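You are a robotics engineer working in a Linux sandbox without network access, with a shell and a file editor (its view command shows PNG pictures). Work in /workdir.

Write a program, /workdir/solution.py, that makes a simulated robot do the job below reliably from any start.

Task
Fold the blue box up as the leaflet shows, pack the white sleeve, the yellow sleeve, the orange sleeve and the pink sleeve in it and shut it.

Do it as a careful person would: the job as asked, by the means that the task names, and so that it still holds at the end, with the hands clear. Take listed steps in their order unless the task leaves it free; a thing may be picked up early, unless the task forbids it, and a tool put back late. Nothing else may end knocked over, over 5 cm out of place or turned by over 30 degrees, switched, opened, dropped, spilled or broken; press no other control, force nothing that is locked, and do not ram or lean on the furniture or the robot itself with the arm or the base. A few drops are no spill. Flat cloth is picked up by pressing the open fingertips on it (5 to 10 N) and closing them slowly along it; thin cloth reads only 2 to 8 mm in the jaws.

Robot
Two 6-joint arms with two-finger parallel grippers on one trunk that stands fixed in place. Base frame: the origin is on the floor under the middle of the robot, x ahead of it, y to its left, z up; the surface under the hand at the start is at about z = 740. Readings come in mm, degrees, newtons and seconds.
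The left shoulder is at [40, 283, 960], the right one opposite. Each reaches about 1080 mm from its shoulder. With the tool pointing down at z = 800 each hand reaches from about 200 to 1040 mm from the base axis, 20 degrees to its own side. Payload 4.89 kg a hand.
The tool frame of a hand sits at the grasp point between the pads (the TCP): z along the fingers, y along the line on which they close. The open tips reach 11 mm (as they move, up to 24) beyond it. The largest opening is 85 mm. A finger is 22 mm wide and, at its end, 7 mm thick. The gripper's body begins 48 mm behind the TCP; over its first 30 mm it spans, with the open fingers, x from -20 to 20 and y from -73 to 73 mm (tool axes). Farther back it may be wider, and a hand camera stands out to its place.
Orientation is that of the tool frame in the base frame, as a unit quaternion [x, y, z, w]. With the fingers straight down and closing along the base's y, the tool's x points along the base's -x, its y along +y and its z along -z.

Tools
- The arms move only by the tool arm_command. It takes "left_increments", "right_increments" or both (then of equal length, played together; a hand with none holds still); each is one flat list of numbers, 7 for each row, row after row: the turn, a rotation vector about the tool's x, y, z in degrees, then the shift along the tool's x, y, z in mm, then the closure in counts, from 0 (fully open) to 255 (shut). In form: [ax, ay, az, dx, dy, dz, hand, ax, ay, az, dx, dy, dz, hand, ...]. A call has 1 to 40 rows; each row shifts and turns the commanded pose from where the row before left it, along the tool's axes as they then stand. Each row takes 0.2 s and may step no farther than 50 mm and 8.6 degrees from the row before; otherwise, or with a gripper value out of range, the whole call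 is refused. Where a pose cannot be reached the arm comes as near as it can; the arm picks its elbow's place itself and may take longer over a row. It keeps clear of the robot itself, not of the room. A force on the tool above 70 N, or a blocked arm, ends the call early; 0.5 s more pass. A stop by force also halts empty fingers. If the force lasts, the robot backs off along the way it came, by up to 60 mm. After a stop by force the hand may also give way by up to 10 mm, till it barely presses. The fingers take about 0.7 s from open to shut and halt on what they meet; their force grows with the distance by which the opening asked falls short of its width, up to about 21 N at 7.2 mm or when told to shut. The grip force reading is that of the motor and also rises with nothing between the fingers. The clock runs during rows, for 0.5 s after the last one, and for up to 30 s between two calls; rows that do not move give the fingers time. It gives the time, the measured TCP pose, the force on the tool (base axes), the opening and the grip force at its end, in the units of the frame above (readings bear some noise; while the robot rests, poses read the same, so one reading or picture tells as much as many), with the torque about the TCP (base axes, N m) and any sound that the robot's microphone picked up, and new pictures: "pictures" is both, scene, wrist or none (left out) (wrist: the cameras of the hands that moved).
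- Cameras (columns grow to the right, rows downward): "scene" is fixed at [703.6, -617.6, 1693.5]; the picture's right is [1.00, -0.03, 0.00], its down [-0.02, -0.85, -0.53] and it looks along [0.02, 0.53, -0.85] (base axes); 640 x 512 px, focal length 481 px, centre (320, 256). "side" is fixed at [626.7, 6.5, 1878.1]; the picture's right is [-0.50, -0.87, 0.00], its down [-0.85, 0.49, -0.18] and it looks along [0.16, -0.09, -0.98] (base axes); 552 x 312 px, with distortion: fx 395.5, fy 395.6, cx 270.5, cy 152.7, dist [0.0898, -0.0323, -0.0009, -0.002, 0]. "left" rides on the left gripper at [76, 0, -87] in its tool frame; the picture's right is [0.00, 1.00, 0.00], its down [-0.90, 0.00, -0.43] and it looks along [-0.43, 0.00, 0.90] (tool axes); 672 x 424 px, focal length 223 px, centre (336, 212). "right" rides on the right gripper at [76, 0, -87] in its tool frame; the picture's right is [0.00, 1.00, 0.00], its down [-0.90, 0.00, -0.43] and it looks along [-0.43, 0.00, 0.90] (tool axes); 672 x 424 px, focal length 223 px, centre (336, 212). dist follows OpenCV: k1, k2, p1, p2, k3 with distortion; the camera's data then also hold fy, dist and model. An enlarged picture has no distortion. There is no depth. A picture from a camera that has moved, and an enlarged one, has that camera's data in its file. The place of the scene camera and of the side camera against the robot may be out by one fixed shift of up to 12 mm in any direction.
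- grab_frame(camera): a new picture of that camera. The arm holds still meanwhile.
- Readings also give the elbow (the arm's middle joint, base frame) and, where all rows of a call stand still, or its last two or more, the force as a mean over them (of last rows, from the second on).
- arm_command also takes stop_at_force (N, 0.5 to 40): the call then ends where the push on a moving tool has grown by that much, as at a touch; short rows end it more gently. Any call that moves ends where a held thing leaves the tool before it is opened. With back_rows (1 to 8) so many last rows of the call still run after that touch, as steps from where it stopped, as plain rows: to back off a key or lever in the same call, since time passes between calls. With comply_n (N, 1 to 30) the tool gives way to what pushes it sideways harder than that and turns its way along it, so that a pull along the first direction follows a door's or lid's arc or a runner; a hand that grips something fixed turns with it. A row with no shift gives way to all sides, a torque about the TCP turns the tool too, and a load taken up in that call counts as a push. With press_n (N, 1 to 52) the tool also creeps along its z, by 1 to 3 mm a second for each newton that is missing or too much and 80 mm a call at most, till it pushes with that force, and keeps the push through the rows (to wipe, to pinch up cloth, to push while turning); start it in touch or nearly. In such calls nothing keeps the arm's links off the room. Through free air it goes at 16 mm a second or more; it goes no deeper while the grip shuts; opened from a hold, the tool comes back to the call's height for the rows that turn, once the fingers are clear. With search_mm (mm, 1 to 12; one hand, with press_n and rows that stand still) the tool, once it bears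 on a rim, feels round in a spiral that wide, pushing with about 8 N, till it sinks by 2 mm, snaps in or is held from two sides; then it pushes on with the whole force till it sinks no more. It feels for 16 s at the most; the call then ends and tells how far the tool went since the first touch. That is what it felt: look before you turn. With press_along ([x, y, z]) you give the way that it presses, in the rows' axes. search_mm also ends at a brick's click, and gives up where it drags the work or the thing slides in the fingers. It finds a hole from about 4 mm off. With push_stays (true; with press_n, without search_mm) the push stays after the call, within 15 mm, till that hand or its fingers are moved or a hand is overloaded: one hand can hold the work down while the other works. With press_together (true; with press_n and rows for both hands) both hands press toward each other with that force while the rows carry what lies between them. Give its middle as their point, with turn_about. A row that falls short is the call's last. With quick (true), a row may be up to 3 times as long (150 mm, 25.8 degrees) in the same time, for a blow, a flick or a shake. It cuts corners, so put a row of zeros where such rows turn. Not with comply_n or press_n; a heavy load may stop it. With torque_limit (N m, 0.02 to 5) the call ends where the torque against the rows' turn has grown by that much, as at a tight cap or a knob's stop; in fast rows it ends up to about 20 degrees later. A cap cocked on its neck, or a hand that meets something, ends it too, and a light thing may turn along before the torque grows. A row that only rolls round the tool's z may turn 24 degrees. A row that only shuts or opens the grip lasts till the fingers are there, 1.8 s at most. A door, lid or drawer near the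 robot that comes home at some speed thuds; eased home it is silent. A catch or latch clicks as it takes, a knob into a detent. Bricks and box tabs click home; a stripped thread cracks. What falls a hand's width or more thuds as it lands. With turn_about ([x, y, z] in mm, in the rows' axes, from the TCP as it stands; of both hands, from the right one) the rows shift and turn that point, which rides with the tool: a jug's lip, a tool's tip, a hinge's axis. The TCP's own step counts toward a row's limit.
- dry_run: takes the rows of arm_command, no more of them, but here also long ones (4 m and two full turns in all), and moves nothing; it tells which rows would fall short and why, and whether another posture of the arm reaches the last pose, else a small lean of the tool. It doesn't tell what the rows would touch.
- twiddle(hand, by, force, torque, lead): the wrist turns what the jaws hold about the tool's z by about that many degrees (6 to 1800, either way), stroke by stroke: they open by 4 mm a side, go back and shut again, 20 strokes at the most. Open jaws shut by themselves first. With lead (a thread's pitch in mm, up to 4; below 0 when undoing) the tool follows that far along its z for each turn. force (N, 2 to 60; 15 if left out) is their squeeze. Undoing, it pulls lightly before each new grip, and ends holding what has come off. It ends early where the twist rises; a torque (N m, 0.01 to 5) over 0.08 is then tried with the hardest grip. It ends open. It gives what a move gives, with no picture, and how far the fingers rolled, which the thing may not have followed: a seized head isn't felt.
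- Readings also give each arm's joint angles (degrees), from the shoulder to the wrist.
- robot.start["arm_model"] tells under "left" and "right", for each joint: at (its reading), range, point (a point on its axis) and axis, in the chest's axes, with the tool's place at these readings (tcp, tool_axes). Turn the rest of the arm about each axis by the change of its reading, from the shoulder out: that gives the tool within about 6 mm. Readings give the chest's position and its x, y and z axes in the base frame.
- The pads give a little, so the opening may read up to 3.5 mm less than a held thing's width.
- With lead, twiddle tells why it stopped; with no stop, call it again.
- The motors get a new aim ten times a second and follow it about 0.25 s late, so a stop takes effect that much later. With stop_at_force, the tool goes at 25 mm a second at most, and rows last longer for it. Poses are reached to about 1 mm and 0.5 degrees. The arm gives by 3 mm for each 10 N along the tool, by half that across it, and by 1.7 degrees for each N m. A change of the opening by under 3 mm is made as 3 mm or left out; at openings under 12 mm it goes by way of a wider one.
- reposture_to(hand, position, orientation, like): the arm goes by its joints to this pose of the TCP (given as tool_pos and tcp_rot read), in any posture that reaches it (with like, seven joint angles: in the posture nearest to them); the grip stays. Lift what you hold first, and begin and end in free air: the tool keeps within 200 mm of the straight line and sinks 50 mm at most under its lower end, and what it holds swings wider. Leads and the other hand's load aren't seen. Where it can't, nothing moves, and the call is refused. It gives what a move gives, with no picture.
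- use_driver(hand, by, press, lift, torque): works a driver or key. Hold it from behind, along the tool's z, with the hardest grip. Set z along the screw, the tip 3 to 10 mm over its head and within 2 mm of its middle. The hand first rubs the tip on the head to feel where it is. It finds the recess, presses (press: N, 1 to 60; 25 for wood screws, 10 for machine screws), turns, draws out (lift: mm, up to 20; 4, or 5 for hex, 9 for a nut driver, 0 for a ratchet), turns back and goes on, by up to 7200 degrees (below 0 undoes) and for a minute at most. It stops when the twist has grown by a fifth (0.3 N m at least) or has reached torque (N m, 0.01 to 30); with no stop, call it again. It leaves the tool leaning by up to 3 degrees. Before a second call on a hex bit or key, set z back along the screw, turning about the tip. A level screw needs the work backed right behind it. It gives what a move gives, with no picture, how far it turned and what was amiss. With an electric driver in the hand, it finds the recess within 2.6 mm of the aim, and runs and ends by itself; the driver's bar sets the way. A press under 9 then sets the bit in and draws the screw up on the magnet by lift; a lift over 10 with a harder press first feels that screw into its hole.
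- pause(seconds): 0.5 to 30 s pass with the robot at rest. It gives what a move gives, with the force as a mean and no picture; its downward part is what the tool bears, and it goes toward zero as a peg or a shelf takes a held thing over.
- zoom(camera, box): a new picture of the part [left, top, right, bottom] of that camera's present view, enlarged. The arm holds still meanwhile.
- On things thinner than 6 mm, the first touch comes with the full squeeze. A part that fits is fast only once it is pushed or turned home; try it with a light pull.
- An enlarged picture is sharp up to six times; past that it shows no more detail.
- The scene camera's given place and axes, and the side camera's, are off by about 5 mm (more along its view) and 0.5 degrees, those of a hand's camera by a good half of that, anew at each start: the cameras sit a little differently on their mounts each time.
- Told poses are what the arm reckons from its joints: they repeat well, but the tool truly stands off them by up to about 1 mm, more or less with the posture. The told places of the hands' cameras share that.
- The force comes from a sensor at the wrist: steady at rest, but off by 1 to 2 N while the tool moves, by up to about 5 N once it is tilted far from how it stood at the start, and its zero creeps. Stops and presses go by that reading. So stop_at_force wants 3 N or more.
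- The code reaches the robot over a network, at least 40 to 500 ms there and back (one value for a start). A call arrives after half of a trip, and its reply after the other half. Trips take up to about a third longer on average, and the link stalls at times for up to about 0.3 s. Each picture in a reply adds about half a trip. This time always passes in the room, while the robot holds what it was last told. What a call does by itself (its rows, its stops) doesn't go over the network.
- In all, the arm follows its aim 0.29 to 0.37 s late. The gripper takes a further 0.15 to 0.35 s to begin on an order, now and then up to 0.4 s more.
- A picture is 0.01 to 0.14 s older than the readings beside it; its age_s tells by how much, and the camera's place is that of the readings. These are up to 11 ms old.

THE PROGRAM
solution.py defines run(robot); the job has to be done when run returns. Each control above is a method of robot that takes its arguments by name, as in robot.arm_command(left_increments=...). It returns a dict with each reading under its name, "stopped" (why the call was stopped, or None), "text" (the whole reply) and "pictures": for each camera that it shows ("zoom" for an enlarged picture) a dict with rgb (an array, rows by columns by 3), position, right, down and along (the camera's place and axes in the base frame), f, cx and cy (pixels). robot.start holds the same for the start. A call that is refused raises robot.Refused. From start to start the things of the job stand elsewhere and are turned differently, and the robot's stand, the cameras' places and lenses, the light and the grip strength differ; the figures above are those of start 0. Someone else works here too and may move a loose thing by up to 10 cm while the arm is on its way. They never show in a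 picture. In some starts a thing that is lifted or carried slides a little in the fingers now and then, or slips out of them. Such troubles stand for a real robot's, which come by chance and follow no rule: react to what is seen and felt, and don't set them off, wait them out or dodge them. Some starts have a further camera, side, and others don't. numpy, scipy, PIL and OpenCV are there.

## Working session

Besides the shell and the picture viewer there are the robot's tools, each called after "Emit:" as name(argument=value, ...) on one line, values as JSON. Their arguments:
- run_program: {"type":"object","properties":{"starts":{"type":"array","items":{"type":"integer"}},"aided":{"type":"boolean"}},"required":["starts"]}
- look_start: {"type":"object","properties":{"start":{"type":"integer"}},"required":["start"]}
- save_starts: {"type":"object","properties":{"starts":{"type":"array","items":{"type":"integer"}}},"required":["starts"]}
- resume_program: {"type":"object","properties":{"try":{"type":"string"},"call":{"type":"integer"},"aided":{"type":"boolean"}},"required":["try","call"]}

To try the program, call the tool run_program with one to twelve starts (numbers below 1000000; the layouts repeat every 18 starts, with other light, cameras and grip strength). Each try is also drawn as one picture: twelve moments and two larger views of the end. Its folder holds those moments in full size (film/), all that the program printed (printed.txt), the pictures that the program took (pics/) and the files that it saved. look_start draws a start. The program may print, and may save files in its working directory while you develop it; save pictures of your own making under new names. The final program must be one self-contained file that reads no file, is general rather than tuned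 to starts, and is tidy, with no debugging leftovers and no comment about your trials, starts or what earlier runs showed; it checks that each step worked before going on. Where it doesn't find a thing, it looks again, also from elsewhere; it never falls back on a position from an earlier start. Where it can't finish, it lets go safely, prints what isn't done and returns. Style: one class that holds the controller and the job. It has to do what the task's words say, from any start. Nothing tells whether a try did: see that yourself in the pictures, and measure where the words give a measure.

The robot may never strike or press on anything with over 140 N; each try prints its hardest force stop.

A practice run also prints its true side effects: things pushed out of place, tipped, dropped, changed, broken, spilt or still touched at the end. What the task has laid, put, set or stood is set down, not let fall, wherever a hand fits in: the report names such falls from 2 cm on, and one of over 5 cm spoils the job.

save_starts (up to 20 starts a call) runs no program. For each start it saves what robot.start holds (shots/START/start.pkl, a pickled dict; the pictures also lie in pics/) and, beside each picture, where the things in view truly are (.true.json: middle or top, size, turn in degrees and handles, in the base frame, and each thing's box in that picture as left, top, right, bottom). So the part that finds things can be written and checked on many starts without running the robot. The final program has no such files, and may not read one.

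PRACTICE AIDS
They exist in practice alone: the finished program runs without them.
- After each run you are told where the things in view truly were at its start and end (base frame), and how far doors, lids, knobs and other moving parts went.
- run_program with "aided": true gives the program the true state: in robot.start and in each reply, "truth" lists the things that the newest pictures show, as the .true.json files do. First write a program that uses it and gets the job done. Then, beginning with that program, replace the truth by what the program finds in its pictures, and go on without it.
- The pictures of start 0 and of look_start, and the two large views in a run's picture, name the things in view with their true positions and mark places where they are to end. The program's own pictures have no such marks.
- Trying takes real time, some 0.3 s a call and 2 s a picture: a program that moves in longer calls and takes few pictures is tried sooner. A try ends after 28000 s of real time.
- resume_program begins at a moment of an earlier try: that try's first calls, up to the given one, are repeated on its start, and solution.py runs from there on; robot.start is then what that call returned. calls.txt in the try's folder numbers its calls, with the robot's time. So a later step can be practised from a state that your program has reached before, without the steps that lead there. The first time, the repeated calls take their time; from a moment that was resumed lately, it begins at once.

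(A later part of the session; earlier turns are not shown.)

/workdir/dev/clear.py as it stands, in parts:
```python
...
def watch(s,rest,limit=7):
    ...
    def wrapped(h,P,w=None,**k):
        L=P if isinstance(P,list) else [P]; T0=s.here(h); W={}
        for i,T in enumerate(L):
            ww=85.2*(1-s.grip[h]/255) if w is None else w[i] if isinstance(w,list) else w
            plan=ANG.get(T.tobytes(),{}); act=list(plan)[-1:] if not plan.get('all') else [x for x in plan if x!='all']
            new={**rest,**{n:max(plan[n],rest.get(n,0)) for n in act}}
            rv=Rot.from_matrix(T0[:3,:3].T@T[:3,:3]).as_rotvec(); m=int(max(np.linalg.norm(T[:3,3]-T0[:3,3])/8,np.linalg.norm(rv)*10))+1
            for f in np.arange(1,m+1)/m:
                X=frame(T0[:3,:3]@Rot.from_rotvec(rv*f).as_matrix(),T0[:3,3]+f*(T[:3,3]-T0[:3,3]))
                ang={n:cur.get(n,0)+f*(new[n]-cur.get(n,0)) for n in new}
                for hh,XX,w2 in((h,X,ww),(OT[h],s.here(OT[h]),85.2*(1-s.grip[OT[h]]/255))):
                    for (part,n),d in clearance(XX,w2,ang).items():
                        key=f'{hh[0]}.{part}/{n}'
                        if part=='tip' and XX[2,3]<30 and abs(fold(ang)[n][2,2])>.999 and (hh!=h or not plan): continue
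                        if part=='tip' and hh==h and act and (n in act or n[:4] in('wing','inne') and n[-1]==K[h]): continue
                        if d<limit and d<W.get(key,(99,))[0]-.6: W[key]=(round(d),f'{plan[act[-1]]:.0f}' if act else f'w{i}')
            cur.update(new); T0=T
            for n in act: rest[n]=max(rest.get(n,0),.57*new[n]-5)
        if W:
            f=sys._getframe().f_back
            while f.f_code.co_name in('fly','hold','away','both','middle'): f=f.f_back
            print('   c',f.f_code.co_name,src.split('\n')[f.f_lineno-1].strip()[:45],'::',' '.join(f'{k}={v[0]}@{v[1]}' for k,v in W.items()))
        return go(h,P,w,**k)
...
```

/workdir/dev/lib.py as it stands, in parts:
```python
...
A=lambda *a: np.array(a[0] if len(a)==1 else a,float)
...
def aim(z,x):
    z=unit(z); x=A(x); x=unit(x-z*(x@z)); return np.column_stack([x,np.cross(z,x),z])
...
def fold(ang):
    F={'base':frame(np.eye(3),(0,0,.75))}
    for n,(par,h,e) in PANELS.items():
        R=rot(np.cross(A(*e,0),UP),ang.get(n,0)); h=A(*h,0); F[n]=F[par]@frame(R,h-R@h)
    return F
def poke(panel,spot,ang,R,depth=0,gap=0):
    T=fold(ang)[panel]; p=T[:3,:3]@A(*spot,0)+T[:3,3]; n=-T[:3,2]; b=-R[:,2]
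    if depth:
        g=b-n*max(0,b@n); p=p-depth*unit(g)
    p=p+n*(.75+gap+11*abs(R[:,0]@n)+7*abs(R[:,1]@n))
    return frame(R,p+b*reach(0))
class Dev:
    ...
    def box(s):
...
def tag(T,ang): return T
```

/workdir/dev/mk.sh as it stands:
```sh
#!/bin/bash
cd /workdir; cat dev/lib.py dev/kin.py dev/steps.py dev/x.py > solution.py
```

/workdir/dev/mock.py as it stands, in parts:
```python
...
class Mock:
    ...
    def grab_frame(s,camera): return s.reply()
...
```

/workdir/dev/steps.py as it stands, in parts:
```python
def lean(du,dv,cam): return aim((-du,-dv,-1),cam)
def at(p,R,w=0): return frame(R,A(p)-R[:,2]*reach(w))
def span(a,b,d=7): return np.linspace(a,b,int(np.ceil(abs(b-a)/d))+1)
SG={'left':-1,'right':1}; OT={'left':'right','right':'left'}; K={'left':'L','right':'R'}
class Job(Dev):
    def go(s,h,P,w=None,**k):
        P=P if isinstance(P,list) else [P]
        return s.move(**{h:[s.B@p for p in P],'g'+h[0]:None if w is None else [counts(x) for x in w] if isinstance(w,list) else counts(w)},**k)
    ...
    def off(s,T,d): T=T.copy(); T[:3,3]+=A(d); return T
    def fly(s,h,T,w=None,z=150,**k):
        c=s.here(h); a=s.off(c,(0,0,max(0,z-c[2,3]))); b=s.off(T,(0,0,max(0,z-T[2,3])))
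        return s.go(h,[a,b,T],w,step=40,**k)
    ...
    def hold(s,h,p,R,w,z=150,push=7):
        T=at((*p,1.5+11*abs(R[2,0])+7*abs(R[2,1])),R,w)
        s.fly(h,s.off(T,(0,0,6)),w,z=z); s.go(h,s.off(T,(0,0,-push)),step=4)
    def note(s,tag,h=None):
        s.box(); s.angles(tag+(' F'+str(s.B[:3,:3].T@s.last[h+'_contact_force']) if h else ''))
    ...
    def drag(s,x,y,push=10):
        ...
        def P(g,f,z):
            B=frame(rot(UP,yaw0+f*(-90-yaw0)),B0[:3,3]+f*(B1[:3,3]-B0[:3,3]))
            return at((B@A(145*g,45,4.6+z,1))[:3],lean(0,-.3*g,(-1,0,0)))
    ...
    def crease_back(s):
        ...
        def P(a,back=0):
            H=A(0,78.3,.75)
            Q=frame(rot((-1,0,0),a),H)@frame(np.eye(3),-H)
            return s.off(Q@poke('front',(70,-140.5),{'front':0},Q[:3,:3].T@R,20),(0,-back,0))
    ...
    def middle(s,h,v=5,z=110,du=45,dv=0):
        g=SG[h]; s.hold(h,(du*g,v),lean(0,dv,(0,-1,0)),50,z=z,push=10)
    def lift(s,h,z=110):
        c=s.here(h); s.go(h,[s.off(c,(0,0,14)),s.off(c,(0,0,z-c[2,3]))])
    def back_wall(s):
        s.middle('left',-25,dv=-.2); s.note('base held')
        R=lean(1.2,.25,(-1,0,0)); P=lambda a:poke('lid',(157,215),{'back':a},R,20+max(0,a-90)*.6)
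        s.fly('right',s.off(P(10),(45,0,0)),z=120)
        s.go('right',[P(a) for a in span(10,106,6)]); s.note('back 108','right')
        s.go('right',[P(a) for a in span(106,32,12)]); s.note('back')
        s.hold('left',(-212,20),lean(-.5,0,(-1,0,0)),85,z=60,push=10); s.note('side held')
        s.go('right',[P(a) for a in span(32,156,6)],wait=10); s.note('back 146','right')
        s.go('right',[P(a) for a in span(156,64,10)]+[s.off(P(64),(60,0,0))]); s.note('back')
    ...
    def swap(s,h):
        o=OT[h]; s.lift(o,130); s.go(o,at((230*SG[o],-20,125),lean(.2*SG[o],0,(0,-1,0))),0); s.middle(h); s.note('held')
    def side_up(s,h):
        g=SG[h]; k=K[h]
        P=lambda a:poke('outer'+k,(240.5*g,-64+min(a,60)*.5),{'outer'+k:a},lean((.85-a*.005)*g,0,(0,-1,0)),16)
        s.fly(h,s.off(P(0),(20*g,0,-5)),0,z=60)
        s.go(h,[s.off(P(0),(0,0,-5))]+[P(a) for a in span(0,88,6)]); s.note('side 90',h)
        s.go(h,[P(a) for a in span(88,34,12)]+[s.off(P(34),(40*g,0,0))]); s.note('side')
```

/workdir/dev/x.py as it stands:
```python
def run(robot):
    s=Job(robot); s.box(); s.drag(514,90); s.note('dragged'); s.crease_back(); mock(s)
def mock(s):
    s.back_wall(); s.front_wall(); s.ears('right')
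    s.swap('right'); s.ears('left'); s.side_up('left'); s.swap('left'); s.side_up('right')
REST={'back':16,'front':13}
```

Emit:
resume_program(try="012_start9", call=9, aided=true)

```text
start 9: the program crashed; ended at 58 s after 14 calls; force stops 1, the hardest at 70 N; side effects: dozen box is still touched; full sleeve is still touched; picture: runs/014_start9/film.png
truly, at the start (base frame, mm): blue box middle [679.0, 78.0, 741.0], turned -73.0 degrees; white sleeve middle [864.0, 447.0, 762.0], turned -123.0 degrees; blue box inside top [683.0, 79.0, 742.0], turned -73.0 degrees; yellow sleeve middle [688.0, 434.0, 762.0], turned -12.0 degrees; orange sleeve middle [734.0, -260.0, 762.0], turned -132.0 degrees; pink sleeve middle [576.0, -350.0, 762.0], turned -8.0 degrees; blue box right front ear middle [618.0, -93.0, 741.0], turned to -0.0 degrees (shut 90.0, open 0.0); blue box front wall middle [574.0, 47.0, 741.0], turned to 0.0 degrees (shut 90.0, open 0.0); blue box left inner wall middle [619.0, 280.0, 741.0], turned to 0.0 degrees (shut 90.0, open 0.0); blue box right wall top middle [730.0, -92.0, 741.0], turned to 0.0 degrees (shut 90.0, open 0.0); blue box right outer wall middle [720.0, -60.0, 741.0], turned to 0.0 degrees (shut 90.0, open 0.0); blue box right inner wall middle [739.0, -124.0, 741.0], turned to 0.0 degrees (shut 90.0, open 0.0); blue box left wall top middle [628.0, 249.0, 741.0], turned to 0.0 degrees (shut 90.0, open 0.0); blue box left front ear middle [533.0, 188.0, 741.0], turned to -0.0 degrees (shut 90.0, open 0.0); blue box left outer wall middle [638.0, 217.0, 741.0], turned to 0.0 degrees (shut 90.0, open 0.0); blue box left back ear middle [740.0, 250.0, 741.0], turned to 0.0 degrees (shut 90.0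, open 0.0)
truly, at the end (base frame, mm): blue box middle [520.0, 87.0, 741.0], turned -88.0 degrees; white sleeve middle [864.0, 447.0, 762.0], turned -123.0 degrees; blue box inside top [524.0, 88.0, 742.0], turned -88.0 degrees; yellow sleeve middle [688.0, 434.0, 762.0], turned -12.0 degrees; orange sleeve middle [735.0, -263.0, 762.0], turned -132.0 degrees; pink sleeve middle [576.0, -350.0, 762.0], turned -8.0 degrees; blue box right lid wing middle [741.0, -34.0, 780.0], turned to 0.0 degrees (shut 90.0, open 0.0); blue box front wall middle [412.0, 84.0, 748.0], turned to 13.9 degrees (shut 90.0, open 0.0); blue box left outer wall middle [515.0, 232.0, 741.0], turned to 0.3 degrees (shut 90.0, open 0.0); blue box right back ear middle [632.0, -55.0, 749.0], turned to 0.1 degrees (shut 90.0, open 0.0); blue box left front ear middle [408.0, 230.0, 748.0], turned to 0.0 degrees (shut 90.0, open 0.0); blue box left wall top middle [514.0, 265.0, 741.0], turned to 0.5 degrees (shut 90.0, open 0.0); blue box back wall middle [629.0, 91.0, 750.0], turned to 16.4 degrees (shut 90.0, open 0.0); blue box left back ear middle [622.0, 238.0, 749.0], turned to 0.1 degrees (shut 90.0, open 0.0); blue box left inner wall middle [513.0, 298.0, 742.0], turned to -0.0 degrees (shut 90.0, open 0.0); blue box right outer wall middle [525.0, -57.0, 741.0], turned to 0.2 degrees (shut 90.0, open 0.0)
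truly, parts that move: blue box right front ear turns from 90 (shut) to 0 (open) degrees: -0 at the start, -0 to -0 on the way, 0 at the end; blue box front wall turns from 90 (shut) to 0 (open) degrees: 0 at the start, 0 to 14 on the way, 13.9 at the end; blue box left inner wall turns from 90 (shut) to 0 (open) degrees: 0 at the start, 0 to 0 on the way, -0 at the end; blue box right wall top turns from 90 (shut) to 0 (open) degrees: 0 at the start, 0 to 0.7 on the way, 0.6 at the end; blue box right outer wall turns from 90 (shut) to 0 (open) degrees: 0 at the start, 0 to 0.5 on the way, 0.2 at the end; blue box right inner wall turns from 90 (shut) to 0 (open) degrees: 0 at the start, 0 to 0 on the way, -0 at the end; blue box left wall top turns from 90 (shut) to 0 (open) degrees: 0 at the start, 0 to 0.5 on the way, 0.5 at the end; blue box left front ear turns from 90 (shut) to 0 (open) degrees: -0 at the start, -0 to -0 on the way, 0 at the end
dragged F[-1.5  7.8 15.6] | [519.0, 90.0, 741.0] -89.0 0  | t 22.2 n 3
dragged | [516.0, 90.0, 741.0] -90.0 0  | t 23.6 n 4
base up F[-0.  -0.7  0.8] | [550.0, 89.0, 804.0] -89.0 53 back=53 front=4 | t 39.1 n 8
base down F[0.1 0.4 1.1] | [523.0, 88.0, 764.0] -88.0 17 back=17 front=14 | t 43.1 n 9
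released | [523.0, 88.0, 764.0] -88.0 17 back=17 front=14 | t 46.0 n 11
base held | [520.0, 88.0, 741.0] -88.0 0 back=16 front=14 | t 52.7 n 13
   ! 58.0 stops so far: 1, the hardest at 70 N
   ! 58.0 stopped in row 22 (right hand): the force on the tool passed its limit at 70 N (the readings are from after the stop); the commanded pose is now the measured one
Traceback (most recent call last):
  File "solution.py", line 235, in run
    s=Job(robot); s.box(); s.drag(514,90); s.note('dragged'); s.crease_back(); mock(s)
                                                                               ~~~~^^^
  File "solution.py", line 237, in mock
    s.back_wall(); s.front_wall(); s.ears('right')
    ~~~~~~~~~~~^^
  File "solution.py", line 201, in back_wall
    s.fly('right',s.off(P(10),(45,0,0)),z=120)
    ~~~~~^^^^^^^^^^^^^^^^^^^^^^^^^^^^^^^^^^^^^
  File "solution.py", line 160, in fly
    return s.go(h,[a,b,T],w,step=40,**k)
           ~~~~^^^^^^^^^^^^^^^^^^^^^^^^^
  File "solution.py", line 155, in go
    return s.move(**{h:[s.B@p for p in P],'g'+h[0]:None if w is None else [counts(x) for x in w] if isinstance(w,list) else counts(w)},**k)
           ~~~~~~^^^^^^^^^^^^^^^^^^^^^^^^^^^^^^^^^^^^^^^^^^^^^^^^^^^^^^^^^^^^^^^^^^^^^^^^^^^^^^^^^^^^^^^^^^^^^^^^^^^^^^^^^^^^^^^^^^^^^^^^^^
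  File "solution.py", line 109, in move
    if 'passed its limit' in r['stopped']: raise RuntimeError('force stop')
                                           ^^^^^^^^^^^^^^^^^^^^^^^^^^^^^^^^
RuntimeError: force stop
```

```bash
cd /workdir; head -20 runs/014_start9/printed.txt
```

```text
dragged F[-1.5  7.8 15.6] | [519.0, 90.0, 741.0] -89.0 0  | t 22.2 n 3
dragged | [516.0, 90.0, 741.0] -90.0 0  | t 23.6 n 4
base up F[-0.  -0.7  0.8] | [550.0, 89.0, 804.0] -89.0 53 back=53 front=4 | t 39.1 n 8
base down F[0.1 0.4 1.1] | [523.0, 88.0, 764.0] -88.0 17 back=17 front=14 | t 43.1 n 9
released | [523.0, 88.0, 764.0] -88.0 17 back=17 front=14 | t 46.0 n 11
base held | [520.0, 88.0, 741.0] -88.0 0 back=16 front=14 | t 52.7 n 13
   ! 58.0 stops so far: 1, the hardest at 70 N
   ! 58.0 stopped in row 22 (right hand): the force on the tool passed its limit at 70 N (the readings are from after the stop); the commanded pose is now the measured one
Traceback (most recent call last):
  File "solution.py", line 235, in run
    s=Job(robot); s.box(); s.drag(514,90); s.note('dragged'); s.crease_back(); mock(s)
                                                                               ~~~~^^^
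  File "solution.py", line 237, in mock
    s.back_wall(); s.front_wall(); s.ears('right')
    ~~~~~~~~~~~^^
  File "solution.py", line 201, in back_wall
```

```bash
cd /workdir && python3 - <<'E'
s=open('dev/steps.py').read()
s=s.replace("R=lean(1.2,.25,(-1,0,0)); P=lambda a:poke('lid',(157,215),{'back':a},R,20+max(0,a-90)*.6)","P=lambda a:poke('lid',(157,215),{'back':a},lean(min(1.2,.55+a*.012),.25,(-1,0,0)),20+max(0,a-90)*.6)")
s=s.replace("s.fly('right',s.off(P(10),(45,0,0)),z=120)","s.fly('right',s.off(P(10),(25,0,0)),z=120)")
open('dev/steps.py','w').write(s)
s=open('dev/x.py').read().replace("s.drag(514,90); s.note('dragged'); s.crease_back(); ","")
open('dev/x.py','w').write(s)
E
dev/mk.sh; python3 dev/mock.py 480, | grep  "back_wall"
```

```text
   c back_wall s.middle('left',-25,dv=-.2); s.note('base hel :: l.tip/base=6@w2
   c back_wall s.go('right',[P(a) for a in span(10,106,6)]); :: r.knuckle/wingR=2@16
   c back_wall s.go('right',[P(a) for a in span(106,32,12)]) :: r.knuckle/wingR=3@106
   c back_wall s.hold('left',(-212,20),lean(-.5,0,(-1,0,0)), :: r.knuckle/wingR=5@w0
   c back_wall s.hold('left',(-212,20),lean(-.5,0,(-1,0,0)), :: r.knuckle/wingR=5@w0
   c back_wall s.go('right',[P(a) for a in span(32,156,6)],w :: r.knuckle/wingR=-1@121
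   c back_wall s.go('right',[P(a) for a in span(156,64,10)]+ :: r.knuckle/wingR=-1@110 r.tip/wingR=5@w11
```

Emit:
resume_program(try="014_start9", call=20, aided=true)

```text
start 9: the program crashed; ended at 182 s after 43 calls; force stops 1, the hardest at 97 N; side effects: dozen box left inner is still touched; full sleeve is still touched; picture: runs/015_start9/film.png
truly, at the start (base frame, mm): blue box middle [679.0, 78.0, 741.0], turned -73.0 degrees; white sleeve middle [864.0, 447.0, 762.0], turned -123.0 degrees; blue box inside top [683.0, 79.0, 742.0], turned -73.0 degrees; yellow sleeve middle [688.0, 434.0, 762.0], turned -12.0 degrees; orange sleeve middle [734.0, -260.0, 762.0], turned -132.0 degrees; pink sleeve middle [576.0, -350.0, 762.0], turned -8.0 degrees; blue box right front ear middle [618.0, -93.0, 741.0], turned to -0.0 degrees (shut 90.0, open 0.0); blue box front wall middle [574.0, 47.0, 741.0], turned to 0.0 degrees (shut 90.0, open 0.0); blue box left inner wall middle [619.0, 280.0, 741.0], turned to 0.0 degrees (shut 90.0, open 0.0); blue box right wall top middle [730.0, -92.0, 741.0], turned to 0.0 degrees (shut 90.0, open 0.0); blue box right outer wall middle [720.0, -60.0, 741.0], turned to 0.0 degrees (shut 90.0, open 0.0); blue box right inner wall middle [739.0, -124.0, 741.0], turned to 0.0 degrees (shut 90.0, open 0.0); blue box left wall top middle [628.0, 249.0, 741.0], turned to 0.0 degrees (shut 90.0, open 0.0); blue box left front ear middle [533.0, 188.0, 741.0], turned to -0.0 degrees (shut 90.0, open 0.0); blue box left outer wall middle [638.0, 217.0, 741.0], turned to 0.0 degrees (shut 90.0, open 0.0); blue box left back ear middle [740.0, 250.0, 741.0], turned to 0.0 degrees (shut 90.0,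 open 0.0)
truly, at the end (base frame, mm): blue box middle [578.0, -79.0, 741.0], turned -85.0 degrees; white sleeve middle [864.0, 447.0, 762.0], turned -123.0 degrees; blue box inside top [582.0, -79.0, 742.0], turned -85.0 degrees; yellow sleeve middle [688.0, 434.0, 762.0], turned -12.0 degrees; orange sleeve middle [734.0, -260.0, 762.0], turned -132.0 degrees; pink sleeve middle [583.0, -367.0, 762.0], turned -7.0 degrees; blue box left inner wall middle [559.0, 129.0, 750.0], turned to 13.5 degrees (shut 90.0, open 0.0); blue box left wall top middle [562.0, 98.0, 741.0], turned to 3.5 degrees (shut 90.0, open 0.0); blue box left outer wall middle [565.0, 64.0, 741.0], turned to -0.1 degrees (shut 90.0, open 0.0); blue box right inner wall middle [596.0, -289.0, 741.0], turned to -0.0 degrees (shut 90.0, open 0.0); blue box left front ear middle [515.0, 30.0, 779.0], turned to 84.7 degrees (shut 90.0, open 0.0); blue box right wall top middle [593.0, -257.0, 741.0], turned to 0.5 degrees (shut 90.0, open 0.0); blue box left back ear middle [625.0, 40.0, 782.0], turned to 83.9 degrees (shut 90.0, open 0.0); blue box right outer wall middle [591.0, -223.0, 741.0], turned to 0.1 degrees (shut 90.0, open 0.0); blue box right front ear middle [535.0, -198.0, 779.0], turned to 84.4 degrees (shut 90.0, open 0.0); blue box right back ear middle [645.0, -189.0, 782.0], turned to 84.2 degrees (shut 90.0, open 0.0)
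truly, parts that move: blue box right front ear turns from 90 (shut) to 0 (open) degrees: -0 at the start, -13.4 to 156.6 on the way, 84.4 at the end; blue box front wall turns from 90 (shut) to 0 (open) degrees: 0 at the start, 0 to 144.6 on the way, 73.5 at the end; blue box left inner wall turns from 90 (shut) to 0 (open) degrees: 0 at the start, 0 to 15.2 on the way, 13.5 at the end; blue box right wall top turns from 90 (shut) to 0 (open) degrees: 0 at the start, 0 to 0.7 on the way, 0.5 at the end; blue box right outer wall turns from 90 (shut) to 0 (open) degrees: 0 at the start, 0 to 0.5 on the way, 0.1 at the end; blue box right inner wall turns from 90 (shut) to 0 (open) degrees: 0 at the start, 0 to 0 on the way, -0 at the end; blue box left wall top turns from 90 (shut) to 0 (open) degrees: 0 at the start, -0.5 to 8.1 on the way, 3.5 at the end; blue box left front ear turns from 90 (shut) to 0 (open) degrees: -0 at the start, -13.4 to 157.9 on the way, 84.7 at the end
88.0, 741.0] -88.0 0 back=66 front=74 fearL=85 bearR=84 fearR=85 | t 149.6 n 31
behind | [523.0, 88.0, 741.0] -88.0 0 back=66 front=74 bearR=84 fearR=85 | t 152.6 n 32
back ear F[-0.4  0.6 -0.6] | [523.0, 88.0, 741.0] -88.0 0 back=68 front=74 bearL=156 fearL=85 lid=8 bearR=84 fearR=85 | t 158.2 n 33
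back ear | [523.0, 88.0, 741.0] -88.0 0 back=68 front=74 bearL=84 fearL=85 bearR=84 fearR=85 | t 160.6 n 34
side 90 F[-1.   1.9 -1.2] | [524.0, 88.0, 741.0] -88.0 0 back=68 front=74 bearL=87 fearL=88 innerL=5 outerL=84 topL=5 bearR=84 fearR=85 | t 167.0 n 36
side | [524.0, 88.0, 741.0] -88.0 0 back=68 front=74 fearL=85 innerL=1 outerL=38 topL=1 bearR=84 fearR=85 | t 169.4 n 37
   ! 170.8 stopped in row 4 (right hand): the held thing left the tool; the commanded pose is now the measured one
held | [577.0, -77.0, 741.0] -85.0 0 front=74 bearL=84 fearL=85 innerL=15 topL=1 bearR=84 fearR=84 | t 179.4 n 42
   ! 181.9 stops so far: 1, the hardest at 97 N
   ! 181.9 stopped in row 9 (right hand): the force on the tool passed its limit at 97 N (the readings are from after the stop); the commanded pose is now the measured one
Traceback (most recent call last):
  File "solution.py", line 235, in run
    s=Job(robot); s.box(); mock(s)
                           ~~~~^^^
  File "solution.py", line 238, in mock
    s.swap('right'); s.ears('left'); s.side_up('left'); s.swap('left'); s.side_up('right')
                                                                        ~~~~~~~~~^^^^^^^^^
  File "solution.py", line 231, in side_up
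    s.fly(h,s.off(P(0),(20*g,0,-5)),0,z=60)
    ~~~~~^^^^^^^^^^^^^^^^^^^^^^^^^^^^^^^^^^
  File "solution.py", line 160, in fly
    return s.go(h,[a,b,T],w,step=40,**k)
           ~~~~^^^^^^^^^^^^^^^^^^^^^^^^^
  File "solution.py", line 155, in go
    return s.move(**{h:[s.B@p for p in P],'g'+h[0]:None if w is None else [counts(x) for x in w] if isinstance(w,list) else counts(w)},**k)
           ~~~~~~^^^^^^^^^^^^^^^^^^^^^^^^^^^^^^^^^^^^^^^^^^^^^^^^^^^^^^^^^^^^^^^^^^^^^^^^^^^^^^^^^^^^^^^^^^^^^^^^^^^^^^^^^^^^^^^^^^^^^^^^^^
  File "solution.py", line 109, in move
    if 'passed its limit' in r['stopped']: raise RuntimeError('force stop')
                                           ^^^^^^^^^^^^^^^^^^^^^^^^^^^^^^^^
RuntimeError: force stop
```

```bash
cd /workdir; head -8 runs/015_start9/printed.txt
```

```text
base held | [520.0, 88.0, 741.0] -88.0 0 back=16 front=14 | t 52.7 n 2
back 108 F[ 1.2  0.9 -1.9] | [521.0, 88.0, 741.0] -88.0 0 back=101 front=14 lid=6 wingR=7 | t 61.9 n 4
back | [521.0, 88.0, 741.0] -88.0 0 back=36 front=14 wingR=1 | t 64.3 n 5
side held | [521.0, 88.0, 741.0] -88.0 0 back=36 wingR=1 | t 69.9 n 7
back 146 F[ 2.6  0.2 -1.1] | [521.0, 88.0, 741.0] -88.0 0 bearL=-7 lid=23 bearR=-7 wingR=2 | t 77.1 n 8
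back | [521.0, 88.0, 741.0] -88.0 0 wingR=2 | t 80.5 n 9
base held | [521.0, 88.0, 741.0] -88.0 0 back=76 front=14 lid=9 wingR=2 | t 89.8 n 13
front 150 F[ 0.9 -3.4  2.8] | [522.0, 87.0, 741.0] -88.0 0 back=76 front=145 fearL=-13 fearR=-13 | t 105.0 n 16
```

```bash
cd /workdir && sed -n 8,20p runs/015_start9/printed.txt; tail -12 runs/015_start9/calls.txt | tr '\n' ';'; echo; ls runs/015_start9/film | tr '\n' ' '; cat > dev/film.py <<'E'
import sys,glob
from PIL import Image
f=sorted(glob.glob(f'/workdir/runs/{sys.argv[1]}*/film/*.png')); K=eval(sys.argv[2]); box=eval(sys.argv[3]) if len(sys.argv)>3 else (230,100,530,400)
n=min(3,len(K)); W=Image.new('RGB',(450*n,450*((len(K)+2)//3)))
for i,k in enumerate(K): W.paste(Image.open(f[k]).crop(box).resize((450,450),Image.LANCZOS),((i%3)*450,(i//3)*450))
W.save('/workdir/dev/v.png')
E
python3 dev/film.py 015 9,10,11
```

```text
front 150 F[ 0.9 -3.4  2.8] | [522.0, 87.0, 741.0] -88.0 0 back=76 front=145 fearL=-13 fearR=-13 | t 105.0 n 16
front | [522.0, 87.0, 741.0] -88.0 0 back=76 front=80 lid=9 | t 107.4 n 17
front ear F[ 0.6  0.8 -0.4] | [522.0, 87.0, 741.0] -88.0 0 back=76 front=74 lid=9 fearR=157 | t 115.2 n 19
front ear | [522.0, 87.0, 741.0] -88.0 0 back=76 front=74 fearR=85 | t 117.7 n 20
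behind | [523.0, 87.0, 741.0] -88.0 0 back=76 front=74 wingR=1 | t 120.7 n 21
back ear F[ 0.4 -0.3  0.3] | [523.0, 87.0, 741.0] -88.0 0 back=66 front=74 lid=9 bearR=157 fearR=85 wingR=1 | t 126.3 n 22
back ear | [523.0, 87.0, 741.0] -88.0 0 back=66 front=74 bearR=84 fearR=85 wingR=1 | t 129.6 n 23
   ! 130.9 stopped in row 4 (left hand): the held thing left the tool; the commanded pose is now the measured one
held | [522.0, 88.0, 741.0] -88.0 0 back=66 front=74 bearR=84 fearR=85 | t 139.4 n 28
front ear F[-0.5  2.1 -0.8] | [523.0, 88.0, 741.0] -88.0 0 back=66 front=74 fearL=158 bearR=84 fearR=85 | t 147.2 n 30
front ear | [523.0, 88.0, 741.0] -88.0 0 back=66 front=74 fearL=85 bearR=84 fearR=85 | t 149.6 n 31
behind | [523.0, 88.0, 741.0] -88.0 0 back=66 front=74 bearR=84 fearR=85 | t 152.6 n 32
back ear F[-0.4  0.6 -0.6] | [523.0, 88.0, 741.0] -88.0 0 back=68 front=74 bearL=156 fearL=85 lid=8 bearR=84 fearR=85 | t 158.2 n 33
52 152.6 s arm_command;53 158.2 s arm_command;54 160.6 s arm_command;55 162.8 s arm_command;56 167.0 s arm_command;57 169.4 s arm_command;58 170.8 s arm_command;59 172.0 s arm_command;60 174.3 s arm_command;61 177.2 s arm_command;62 179.4 s arm_command;63 181.9 s arm_command;
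00_16s.png 01_28s.png 02_44s.png 03_58s.png 04_70s.png 05_86s.png 06_97s.png 07_115s.png 08_134s.png 09_150s.png 10_167s.png 11_182s.png 
```

View /workdir/dev/v.png

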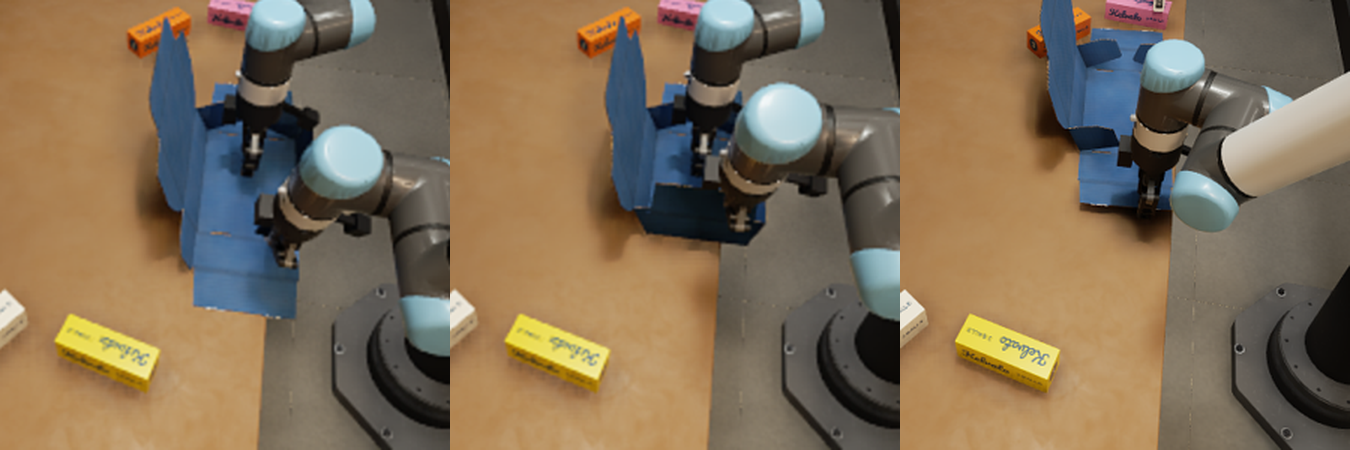

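```bash
cd /workdir && cat >> dev/steps.py <<'E'
    def roll(s,h,a0=30):
        g=SG[h]; k=K[h]; v=0
        P=lambda a:poke('outer'+k,(240.5*g,v),{'outer'+k:a},lean((.85-a*.005)*g,0,(0,-1,0)),16)
        s.go(h,[P(a) for a in span(a0,84,8)],0); s.note('up',h)
        def Q(f):
            t=np.radians(np.interp(f,[0,90,180],[23,20,0])); r=np.interp(f,[0,120,180],[48,48,45]); p=np.radians(f)
            c=A(np.interp(f,[0,90,180],[113.2,111,108.3]),62.5)+r*A(-np.sin(p),np.cos(p))+4.2*A(np.cos(p),np.sin(p))
            w=54 if f<90 else np.clip((np.interp(f,[90,120],[117,114.5])-c[0])/np.cos(t)-3.5,0,54)
            m=c+(w/2+3.5)*A(np.cos(t),-np.sin(t))
            return tag(at((m[0]*g,v,m[1]),lean(np.tan(t)*g,0,(0,-1,0)),w),{'all':1,'outer'+k:90,'top'+k:min(f,90),'inner'+k:max(0,f-90)}),w
        for a,b in((0,45),(45,90),(90,120),(120,150),(150,170)):
            L=[Q(f) for f in span(a,b,6)]; s.go(h,[x[0] for x in L],[x[1] for x in L]); s.note(f'roll {b}',h)
            s.r.grab_frame(camera=h); s.n+=1
        s.go(h,Q(180)[0],0,wait=5); s.note('shut',h); print(s.last[h+'_grip_width'])
        s.go(h,Q(180)[0],30,wait=3); s.lift(h,130); s.note('open')
E
cat > dev/x.py <<'E'
def run(robot):
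    s=Job(robot); s.box(); mock(s)
def mock(s):
    s.roll('left')
REST={'back':68,'front':74,'fearL':85,'fearR':85,'bearL':85,'bearR':85,'outerL':38}
E
dev/mk.sh
```

```text
(no output)
```

Emit:
resume_program(try="015_start9", call=57, aided=true)

```text
start 9: the program ran to its end; ended at 190 s after 14 calls; force stops 0; side effects: dozen box is still touched; dozen box left inner is still touched; picture: runs/016_start9/film.png
truly, at the start (base frame, mm): blue box middle [679.0, 78.0, 741.0], turned -73.0 degrees; white sleeve middle [864.0, 447.0, 762.0], turned -123.0 degrees; blue box inside top [683.0, 79.0, 742.0], turned -73.0 degrees; yellow sleeve middle [688.0, 434.0, 762.0], turned -12.0 degrees; orange sleeve middle [734.0, -260.0, 762.0], turned -132.0 degrees; pink sleeve middle [576.0, -350.0, 762.0], turned -8.0 degrees; blue box right front ear middle [618.0, -93.0, 741.0], turned to -0.0 degrees (shut 90.0, open 0.0); blue box front wall middle [574.0, 47.0, 741.0], turned to 0.0 degrees (shut 90.0, open 0.0); blue box left inner wall middle [619.0, 280.0, 741.0], turned to 0.0 degrees (shut 90.0, open 0.0); blue box right wall top middle [730.0, -92.0, 741.0], turned to 0.0 degrees (shut 90.0, open 0.0); blue box right outer wall middle [720.0, -60.0, 741.0], turned to 0.0 degrees (shut 90.0, open 0.0); blue box right inner wall middle [739.0, -124.0, 741.0], turned to 0.0 degrees (shut 90.0, open 0.0); blue box left wall top middle [628.0, 249.0, 741.0], turned to 0.0 degrees (shut 90.0, open 0.0); blue box left front ear middle [533.0, 188.0, 741.0], turned to -0.0 degrees (shut 90.0, open 0.0); blue box left outer wall middle [638.0, 217.0, 741.0], turned to 0.0 degrees (shut 90.0, open 0.0); blue box left back ear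 middle [740.0, 250.0, 741.0], turned to 0.0 degrees (shut 90.0, open 0.0)
truly, at the end (base frame, mm): blue box middle [524.0, 89.0, 741.0], turned -88.0 degrees; white sleeve middle [864.0, 447.0, 762.0], turned -123.0 degrees; blue box inside top [528.0, 89.0, 742.0], turned -88.0 degrees; yellow sleeve middle [688.0, 434.0, 762.0], turned -12.0 degrees; orange sleeve middle [734.0, -260.0, 762.0], turned -132.0 degrees; pink sleeve middle [576.0, -350.0, 762.0], turned -8.0 degrees; blue box left inner wall middle [522.0, 127.0, 803.0], turned to -3.6 degrees (shut 90.0, open 0.0); blue box right outer wall middle [529.0, -55.0, 741.0], turned to 0.0 degrees (shut 90.0, open 0.0); blue box left wall top middle [521.0, 151.0, 780.0], turned to -2.8 degrees (shut 90.0, open 0.0); blue box right back ear middle [611.0, -22.0, 787.0], turned to 84.4 degrees (shut 90.0, open 0.0); blue box back wall middle [628.0, 93.0, 758.0], turned to 33.9 degrees (shut 90.0, open 0.0); blue box right front ear middle [451.0, -28.0, 787.0], turned to 84.6 degrees (shut 90.0, open 0.0); blue box left outer wall middle [520.0, 178.0, 760.0], turned to 142.7 degrees (shut 90.0, open 0.0); blue box front wall middle [422.0, 85.0, 761.0], turned to 40.9 degrees (shut 90.0, open 0.0); blue box right wall top middle [531.0, -88.0, 741.0], turned to 0.5 degrees (shut 90.0, open 0.0); blue box left front ear middle [430.0, 164.0, 771.0], turned to 156.2 degrees (shut 90.0, open 0.0)
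truly, parts that move: blue box right front ear turns from 90 (shut) to 0 (open) degrees: -0 at the start, -13.4 to 156.6 on the way, 84.6 at the end; blue box front wall turns from 90 (shut) to 0 (open) degrees: 0 at the start, 0 to 144.6 on the way, 40.9 at the end; blue box left inner wall turns from 90 (shut) to 0 (open) degrees: 0 at the start, -7 to 12.3 on the way, -3.6 at the end; blue box right wall top turns from 90 (shut) to 0 (open) degrees: 0 at the start, 0 to 0.6 on the way, 0.5 at the end; blue box right outer wall turns from 90 (shut) to 0 (open) degrees: 0 at the start, 0 to 0.5 on the way, 0 at the end; blue box right inner wall turns from 90 (shut) to 0 (open) degrees: 0 at the start, 0 to 0 on the way, -0 at the end; blue box left wall top turns from 90 (shut) to 0 (open) degrees: 0 at the start, -5.4 to 16.7 on the way, -2.8 at the end; blue box left front ear turns from 90 (shut) to 0 (open) degrees: -0 at the start, -13.4 to 165.1 on the way, 156.2 at the end
up F[-0.5  1.9 -0.6] | [524.0, 88.0, 741.0] -88.0 0 back=68 front=74 bearL=86 fearL=87 innerL=4 outerL=81 topL=4 bearR=84 fearR=85 | t 172.2 n 1
roll 45 F[-0.8  1.5  1.2] | [524.0, 88.0, 741.0] -88.0 0 back=68 front=74 bearL=118 fearL=127 innerL=10 outerL=102 topL=11 bearR=84 fearR=85 | t 174.9 n 2
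roll 90 F[-0.2  2.2  2.9] | [524.0, 88.0, 741.0] -88.0 0 back=65 front=68 bearL=148 fearL=153 innerL=12 outerL=121 topL=17 bearR=84 fearR=85 | t 177.7 n 4
roll 120 F[-1.8 -0.1 17.2] | [524.0, 88.0, 741.0] -88.0 0 back=61 front=63 bearL=163 fearL=165 innerL=-3 outerL=133 topL=15 bearR=84 fearR=85 | t 179.8 n 6
roll 150 F[-0.1  0.7  2.9] | [524.0, 89.0, 741.0] -88.0 0 back=34 front=40 bearL=156 fearL=159 innerL=-7 outerL=145 topL=-4 bearR=84 fearR=85 | t 182.0 n 8
roll 170 F[-0.1  0.  -0.3] | [524.0, 89.0, 741.0] -88.0 0 back=34 front=41 bearL=156 fearL=159 innerL=-6 outerL=146 topL=-5 bearR=84 fearR=85 | t 183.9 n 10
shut F[ 0.4  0.5 -0.7] | [524.0, 89.0, 741.0] -88.0 0 back=34 front=42 bearL=155 fearL=158 innerL=-5 outerL=144 topL=-4 bearR=84 fearR=85 | t 186.1 n 12
0.0
open | [524.0, 89.0, 741.0] -88.0 0 back=34 front=41 fearL=156 innerL=-4 outerL=143 topL=-3 bearR=84 fearR=85 | t 190.1 n 14
```

```bash
cd /workdir; ls runs/016_start9/pics
```

```text
087_left.json
087_left.png
090_left.json
090_left.png
092_left.json
092_left.png
094_left.json
094_left.png
096_left.json
096_left.png
```

```bash
cd /workdir && python3 - <<'E'
s=open('dev/steps.py').read()
s=s[:s.index("    def side_up")]+'''    def side_up(s,h):
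        g=SG[h]; k=K[h]; w=36
        def L(a):
            f=max(a,0)/50; R=lean(.84*g,0,(0,-1,0)); p=np.radians(a)
            e=A((113.2+127.3*np.cos(p))*g,-64*(1-np.clip(2*f-.8,0,1)),127.3*np.sin(p))
            return tag(at(e+R[:,2]*(15+26*f*f)+w/2*A(-.766*g,0,.643),R,w),{'outer'+k:max(a,0)})
        def P(a,f,w=1.5,out=0):
            ang={'all':1,'outer'+k:a,'top'+k:f/2,'inner'+k:f/2}; T=fold(ang)['inner'+k]
            return tag(at((T@A((199+out)*g,0,0,1))[:3],aim(-g*T[:3,0],(0,-1,0)),w),ang)
        s.fly(h,s.off(L(-3),(20*g,0,0)),w,z=60)
        s.go(h,[L(a) for a in span(-3,50,5)]); s.note('side 50',h)
        s.go(h,P(50,0),0,wait=4); s.note('pinched',h)
        s.go(h,[P(50-44*f,112*f) for f in np.linspace(0,1,11)],wait=4); s.note('creased',h)
        s.go(h,[P(a,118-a-max(0,a-6)*.12) for a in span(6,92,8)]); s.note('raised',h)
        s.go(h,[P(92-46*f,16+34*f) for f in np.linspace(0,1,6)]); s.note('back',h)
        s.go(h,P(46,50,w),w,wait=2); s.go(h,P(46,50,w,60)); s.note('side')
    def roll(s,h):
        g=SG[h]; k=K[h]; v=0
        def Q(a,f):
            ang={'all':1,'outer'+k:a,'top'+k:f/2,'inner'+k:f/2}; T=fold(ang)['inner'+k]
            c=(T@A(223*g,0,-4.5,1))[[0,2]]*A(g,1)
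            t=np.radians(np.interp(f,[80,100,140,180],[40,27,10,0]))
            w=52 if f<80 else np.clip((114.5-c[0])/np.cos(t)-3.5,0,56)
            m=c+(w/2+3.5)*A(np.cos(t),-np.sin(t))
            return tag(at((m[0]*g,v,m[1]),lean(np.tan(t)*g,0,(0,-1,0)),w),ang),w
        s.fly(h,Q(34,40)[0],52,z=150)
        for (a,f),(b,e) in zip(X:=[(34,40),(65,65),(90,80),(90,110),(90,140),(90,165)],X[1:]):
            L=[Q(a+(b-a)*t,f+(e-f)*t) for t in np.linspace(0,1,6)[1:]]; s.go(h,[x[0] for x in L],[x[1] for x in L]); s.note(f'roll {b} {e}',h)
        s.r.grab_frame(camera=h); s.n+=1
        s.go(h,Q(90,180)[0],0,wait=5); s.note('shut',h); print(s.last[h+'_grip_width'])
        s.go(h,Q(90,180)[0],30,wait=3); s.lift(h,130); s.note('open')
'''
s=s.replace("s.lift(o,130); s.go(o,at((230*SG[o],-20,125),lean(.2*SG[o],0,(0,-1,0))),0); s.middle(h); s.note('held')","s.lift(o,160); s.go(o,at((260*SG[o],-20,140),lean(.2*SG[o],0,(0,-1,0))),0); s.middle(h,z=160); s.note('held')")
open('dev/steps.py','w').write(s)
E
cat > dev/x.py <<'E'
def run(robot):
    s=Job(robot); s.box(); s.side_up('left'); s.roll('left')
def mock(s):
    s.middle('right'); s.side_up('left'); s.rest.update(outerL=46,topL=25,innerL=25); s.roll('left')
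REST={'back':68,'front':74,'fearL':85,'fearR':85,'bearL':85,'bearR':85}
E
sed -i "s/if part=='tip' and hh==h and act and (n in act or/if part=='tip' and hh==h and act and (n in act or n[:3]=='top' or/" dev/clear.py; dev/mk.sh; python3 dev/mock.py 430,
```

```text
EDGE 430
   ? side_up s.fly(h,s.off(L(-3),(20*g,0,0)),w,z=60) {'left palm table': 14}
   c side_up s.go(h,[L(a) for a in span(-3,50,5)]); s.note :: l.knuckle/innerL=2@50
   ? side_up s.go(h,[L(a) for a in span(-3,50,5)]); s.note('side 50',h) {'left palm table': 14}
   c side_up s.go(h,P(50,0),0,wait=4); s.note('pinched',h) :: l.knuckle/innerL=0@0
   c side_up s.go(h,[P(50-44*f,112*f) for f in np.linspace :: l.knuckle/innerL=-1@39 l.knuckle/fearL=3@56 l.knuckle/bearL=6@56
   ? side_up s.go(h,[P(50-44*f,112*f) for f in np.linspace(0,1,11)],wait=4); s.note {"gap ('w3', 'w3')": -3}
   c side_up s.go(h,[P(a,118-a-max(0,a-6)*.12) for a in sp :: l.knuckle/fearL=3@56 l.knuckle/bearL=6@56 l.knuckle/innerL=-1@56
   ? side_up s.go(h,[P(a,118-a-max(0,a-6)*.12) for a in span(6,92,8)]); s.note('rai {"gap ('w3', 'w3')": -3, "gap ('w2', 'w3')": 15}
   c side_up s.go(h,[P(92-46*f,16+34*f) for f in np.linspa :: l.knuckle/innerL=-1@22
   ? side_up s.go(h,[P(92-46*f,16+34*f) for f in np.linspace(0,1,6)]); s.note('back {"gap ('w3', 'w3')": 2}
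   c roll L=[Q(a+(b-a)*t,f+(e-f)*t) for t in np.linspac :: l.tip/fearL=0@40 l.tip/bearL=1@40
   c roll L=[Q(a+(b-a)*t,f+(e-f)*t) for t in np.linspac :: l.tip/fearL=0@55 l.tip/bearL=1@43
   c roll L=[Q(a+(b-a)*t,f+(e-f)*t) for t in np.linspac :: l.tip/fearL=0@58 l.tip/bearL=1@58
   c roll L=[Q(a+(b-a)*t,f+(e-f)*t) for t in np.linspac :: l.tip/fearL=0@72 l.tip/bearL=1@72 l.knuckle/fearL=1@82 l.knuckle/bearL=4@82 l.knuckle/outerL=5@82 l.knuckle/topL=5@82
   c roll s.go(h,Q(90,180)[0],0,wait=5); s.note('shut', :: l.tip/fearL=0@90 l.tip/bearL=1@90 l.knuckle/fearL=0@90 l.knuckle/bearL=2@90 l.knuckle/outerL=-1@90 l.knuckle/topL=-1@90 l.knuckle/innerL=0@90
   ? roll s.go(h,Q(90,180)[0],0,wait=5); s.note('shut',h); print(s.last[h+'_grip {"gap ('palm', 'palm')": 16}
0.0
   ? roll s.go(h,Q(90,180)[0],30,wait=3); s.lift(h,130); s.note('open') {"gap ('palm', 'palm')": 16}
   c lift c=s.here(h); s.go(h,[s.off(c,(0,0,14)),s.off( :: l.tip/outerL=-1@w0 l.tip/topL=0@w0 l.tip/innerL=-1@w0 l.knuckle/topL=4@w0 l.knuckle/innerL=0@w0
time 39.50000000000001
```

```bash
cd /workdir && cat >> dev/steps.py <<'E'
    def aside(s,h,z=160):
        g=SG[h]; s.hold(h,(40*g,5),lean(.35*g,0,(-g,0,0)),50,z=z,push=10)
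E
cat > dev/x.py <<'E'
def run(robot):
    s=Job(robot); s.box(); s.aside('right',110); s.side_up('left'); s.roll('left')
def mock(s):
    s.middle('right'); s.aside('right',110); s.side_up('left'); s.rest.update(outerL=46,topL=25,innerL=25); s.roll('left')
REST={'back':68,'front':74,'fearL':85,'fearR':85,'bearL':85,'bearR':85}
E
sed -i "s/'away','both','middle')/'away','both','middle','aside','lift')/" dev/clear.py;  dev/mk.sh; python3 dev/mock.py 430, | grep -v "^   c \(roll\|side\)"
```

```text
EDGE 430
   c mock s.middle('right'); s.aside('right',110); s.si :: r.tip/base=6@w2
   ? side_up s.fly(h,s.off(L(-3),(20*g,0,0)),w,z=60) {'left palm table': 14}
   ? side_up s.go(h,[L(a) for a in span(-3,50,5)]); s.note('side 50',h) {'left palm table': 14}
   ? side_up s.go(h,[P(a,118-a-max(0,a-6)*.12) for a in span(6,92,8)]); s.note('rai {"gap ('palm', 'cam')": -8}
   ? side_up s.go(h,[P(92-46*f,16+34*f) for f in np.linspace(0,1,6)]); s.note('back {"gap ('palm', 'cam')": -9}
0.0
   ? lift c=s.here(h); s.go(h,[s.off(c,(0,0,14)),s.off(c,(0,0,z-c[2,3]))]) {"gap ('palm', 'cam')": 18}
time 45.50000000000007
```

```bash
cd /workdir && python3 - <<'E'
s=open('dev/steps.py').read()
a=s.index("        s.go(h,[P(50-44*f,112*f)"); b=s.index("    def roll")
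s=s[:a]+'''        s.go(h,[P(50-47*min(1,f*1.3),109*f) for f in np.linspace(0,1,11)],wait=6); s.note('creased',h)
        s.go(h,[P(3+17*f,109-58*f) for f in np.linspace(0,1,6)]); s.note('back',h)
        s.go(h,P(20,51,w),w,wait=2); s.go(h,P(20,51,w,60)); s.note('side')
'''+s[b:]
s=s.replace("s.fly(h,Q(34,40)[0],52,z=150)","s.fly(h,Q(10,40)[0],52,z=125)").replace("X:=[(34,40),(65,65),(90,80)","X:=[(10,40),(35,70),(62,78),(90,82)")
open('dev/steps.py','w').write(s)
E
cat > dev/x.py <<'E'
def run(robot):
    s=Job(robot); s.box(); s.side_up('left'); s.roll('left')
def mock(s):
    s.middle('right'); s.side_up('left'); s.rest.update(outerL=20,topL=25,innerL=25); s.roll('left')
REST={'back':68,'front':74,'fearL':85,'fearR':85,'bearL':85,'bearR':85}
E
dev/mk.sh; python3 dev/mock.py 430, | grep -v "^   c roll L"
```

```text
EDGE 430
   ? side_up s.fly(h,s.off(L(-3),(20*g,0,0)),w,z=60) {'left palm table': 14}
   c side_up s.go(h,[L(a) for a in span(-3,50,5)]); s.note :: l.knuckle/innerL=2@50
   ? side_up s.go(h,[L(a) for a in span(-3,50,5)]); s.note('side 50',h) {'left palm table': 14}
   c side_up s.go(h,P(50,0),0,wait=4); s.note('pinched',h) :: l.knuckle/innerL=0@0
   c side_up s.go(h,[P(50-47*min(1,f*1.3),109*f) for f in  :: l.knuckle/innerL=-1@27 l.knuckle/fearL=6@54
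   c side_up s.go(h,[P(3+17*f,109-58*f) for f in np.linspa :: l.knuckle/fearL=6@54 l.knuckle/innerL=-1@54
   c roll s.go(h,Q(90,180)[0],0,wait=5); s.note('shut', :: l.tip/fearL=0@90 l.tip/bearL=1@90 l.knuckle/fearL=0@90 l.knuckle/bearL=2@90 l.knuckle/outerL=-1@90 l.knuckle/topL=-1@90 l.knuckle/innerL=0@90
   ? roll s.go(h,Q(90,180)[0],0,wait=5); s.note('shut',h); print(s.last[h+'_grip {"gap ('palm', 'palm')": 16}
0.0
   ? roll s.go(h,Q(90,180)[0],30,wait=3); s.lift(h,130); s.note('open') {"gap ('palm', 'palm')": 16}
   c roll s.go(h,Q(90,180)[0],30,wait=3); s.lift(h,130) :: l.tip/outerL=-1@w0 l.tip/topL=0@w0 l.tip/innerL=-1@w0 l.knuckle/topL=4@w0 l.knuckle/innerL=0@w0
time 39.300000000000004
```

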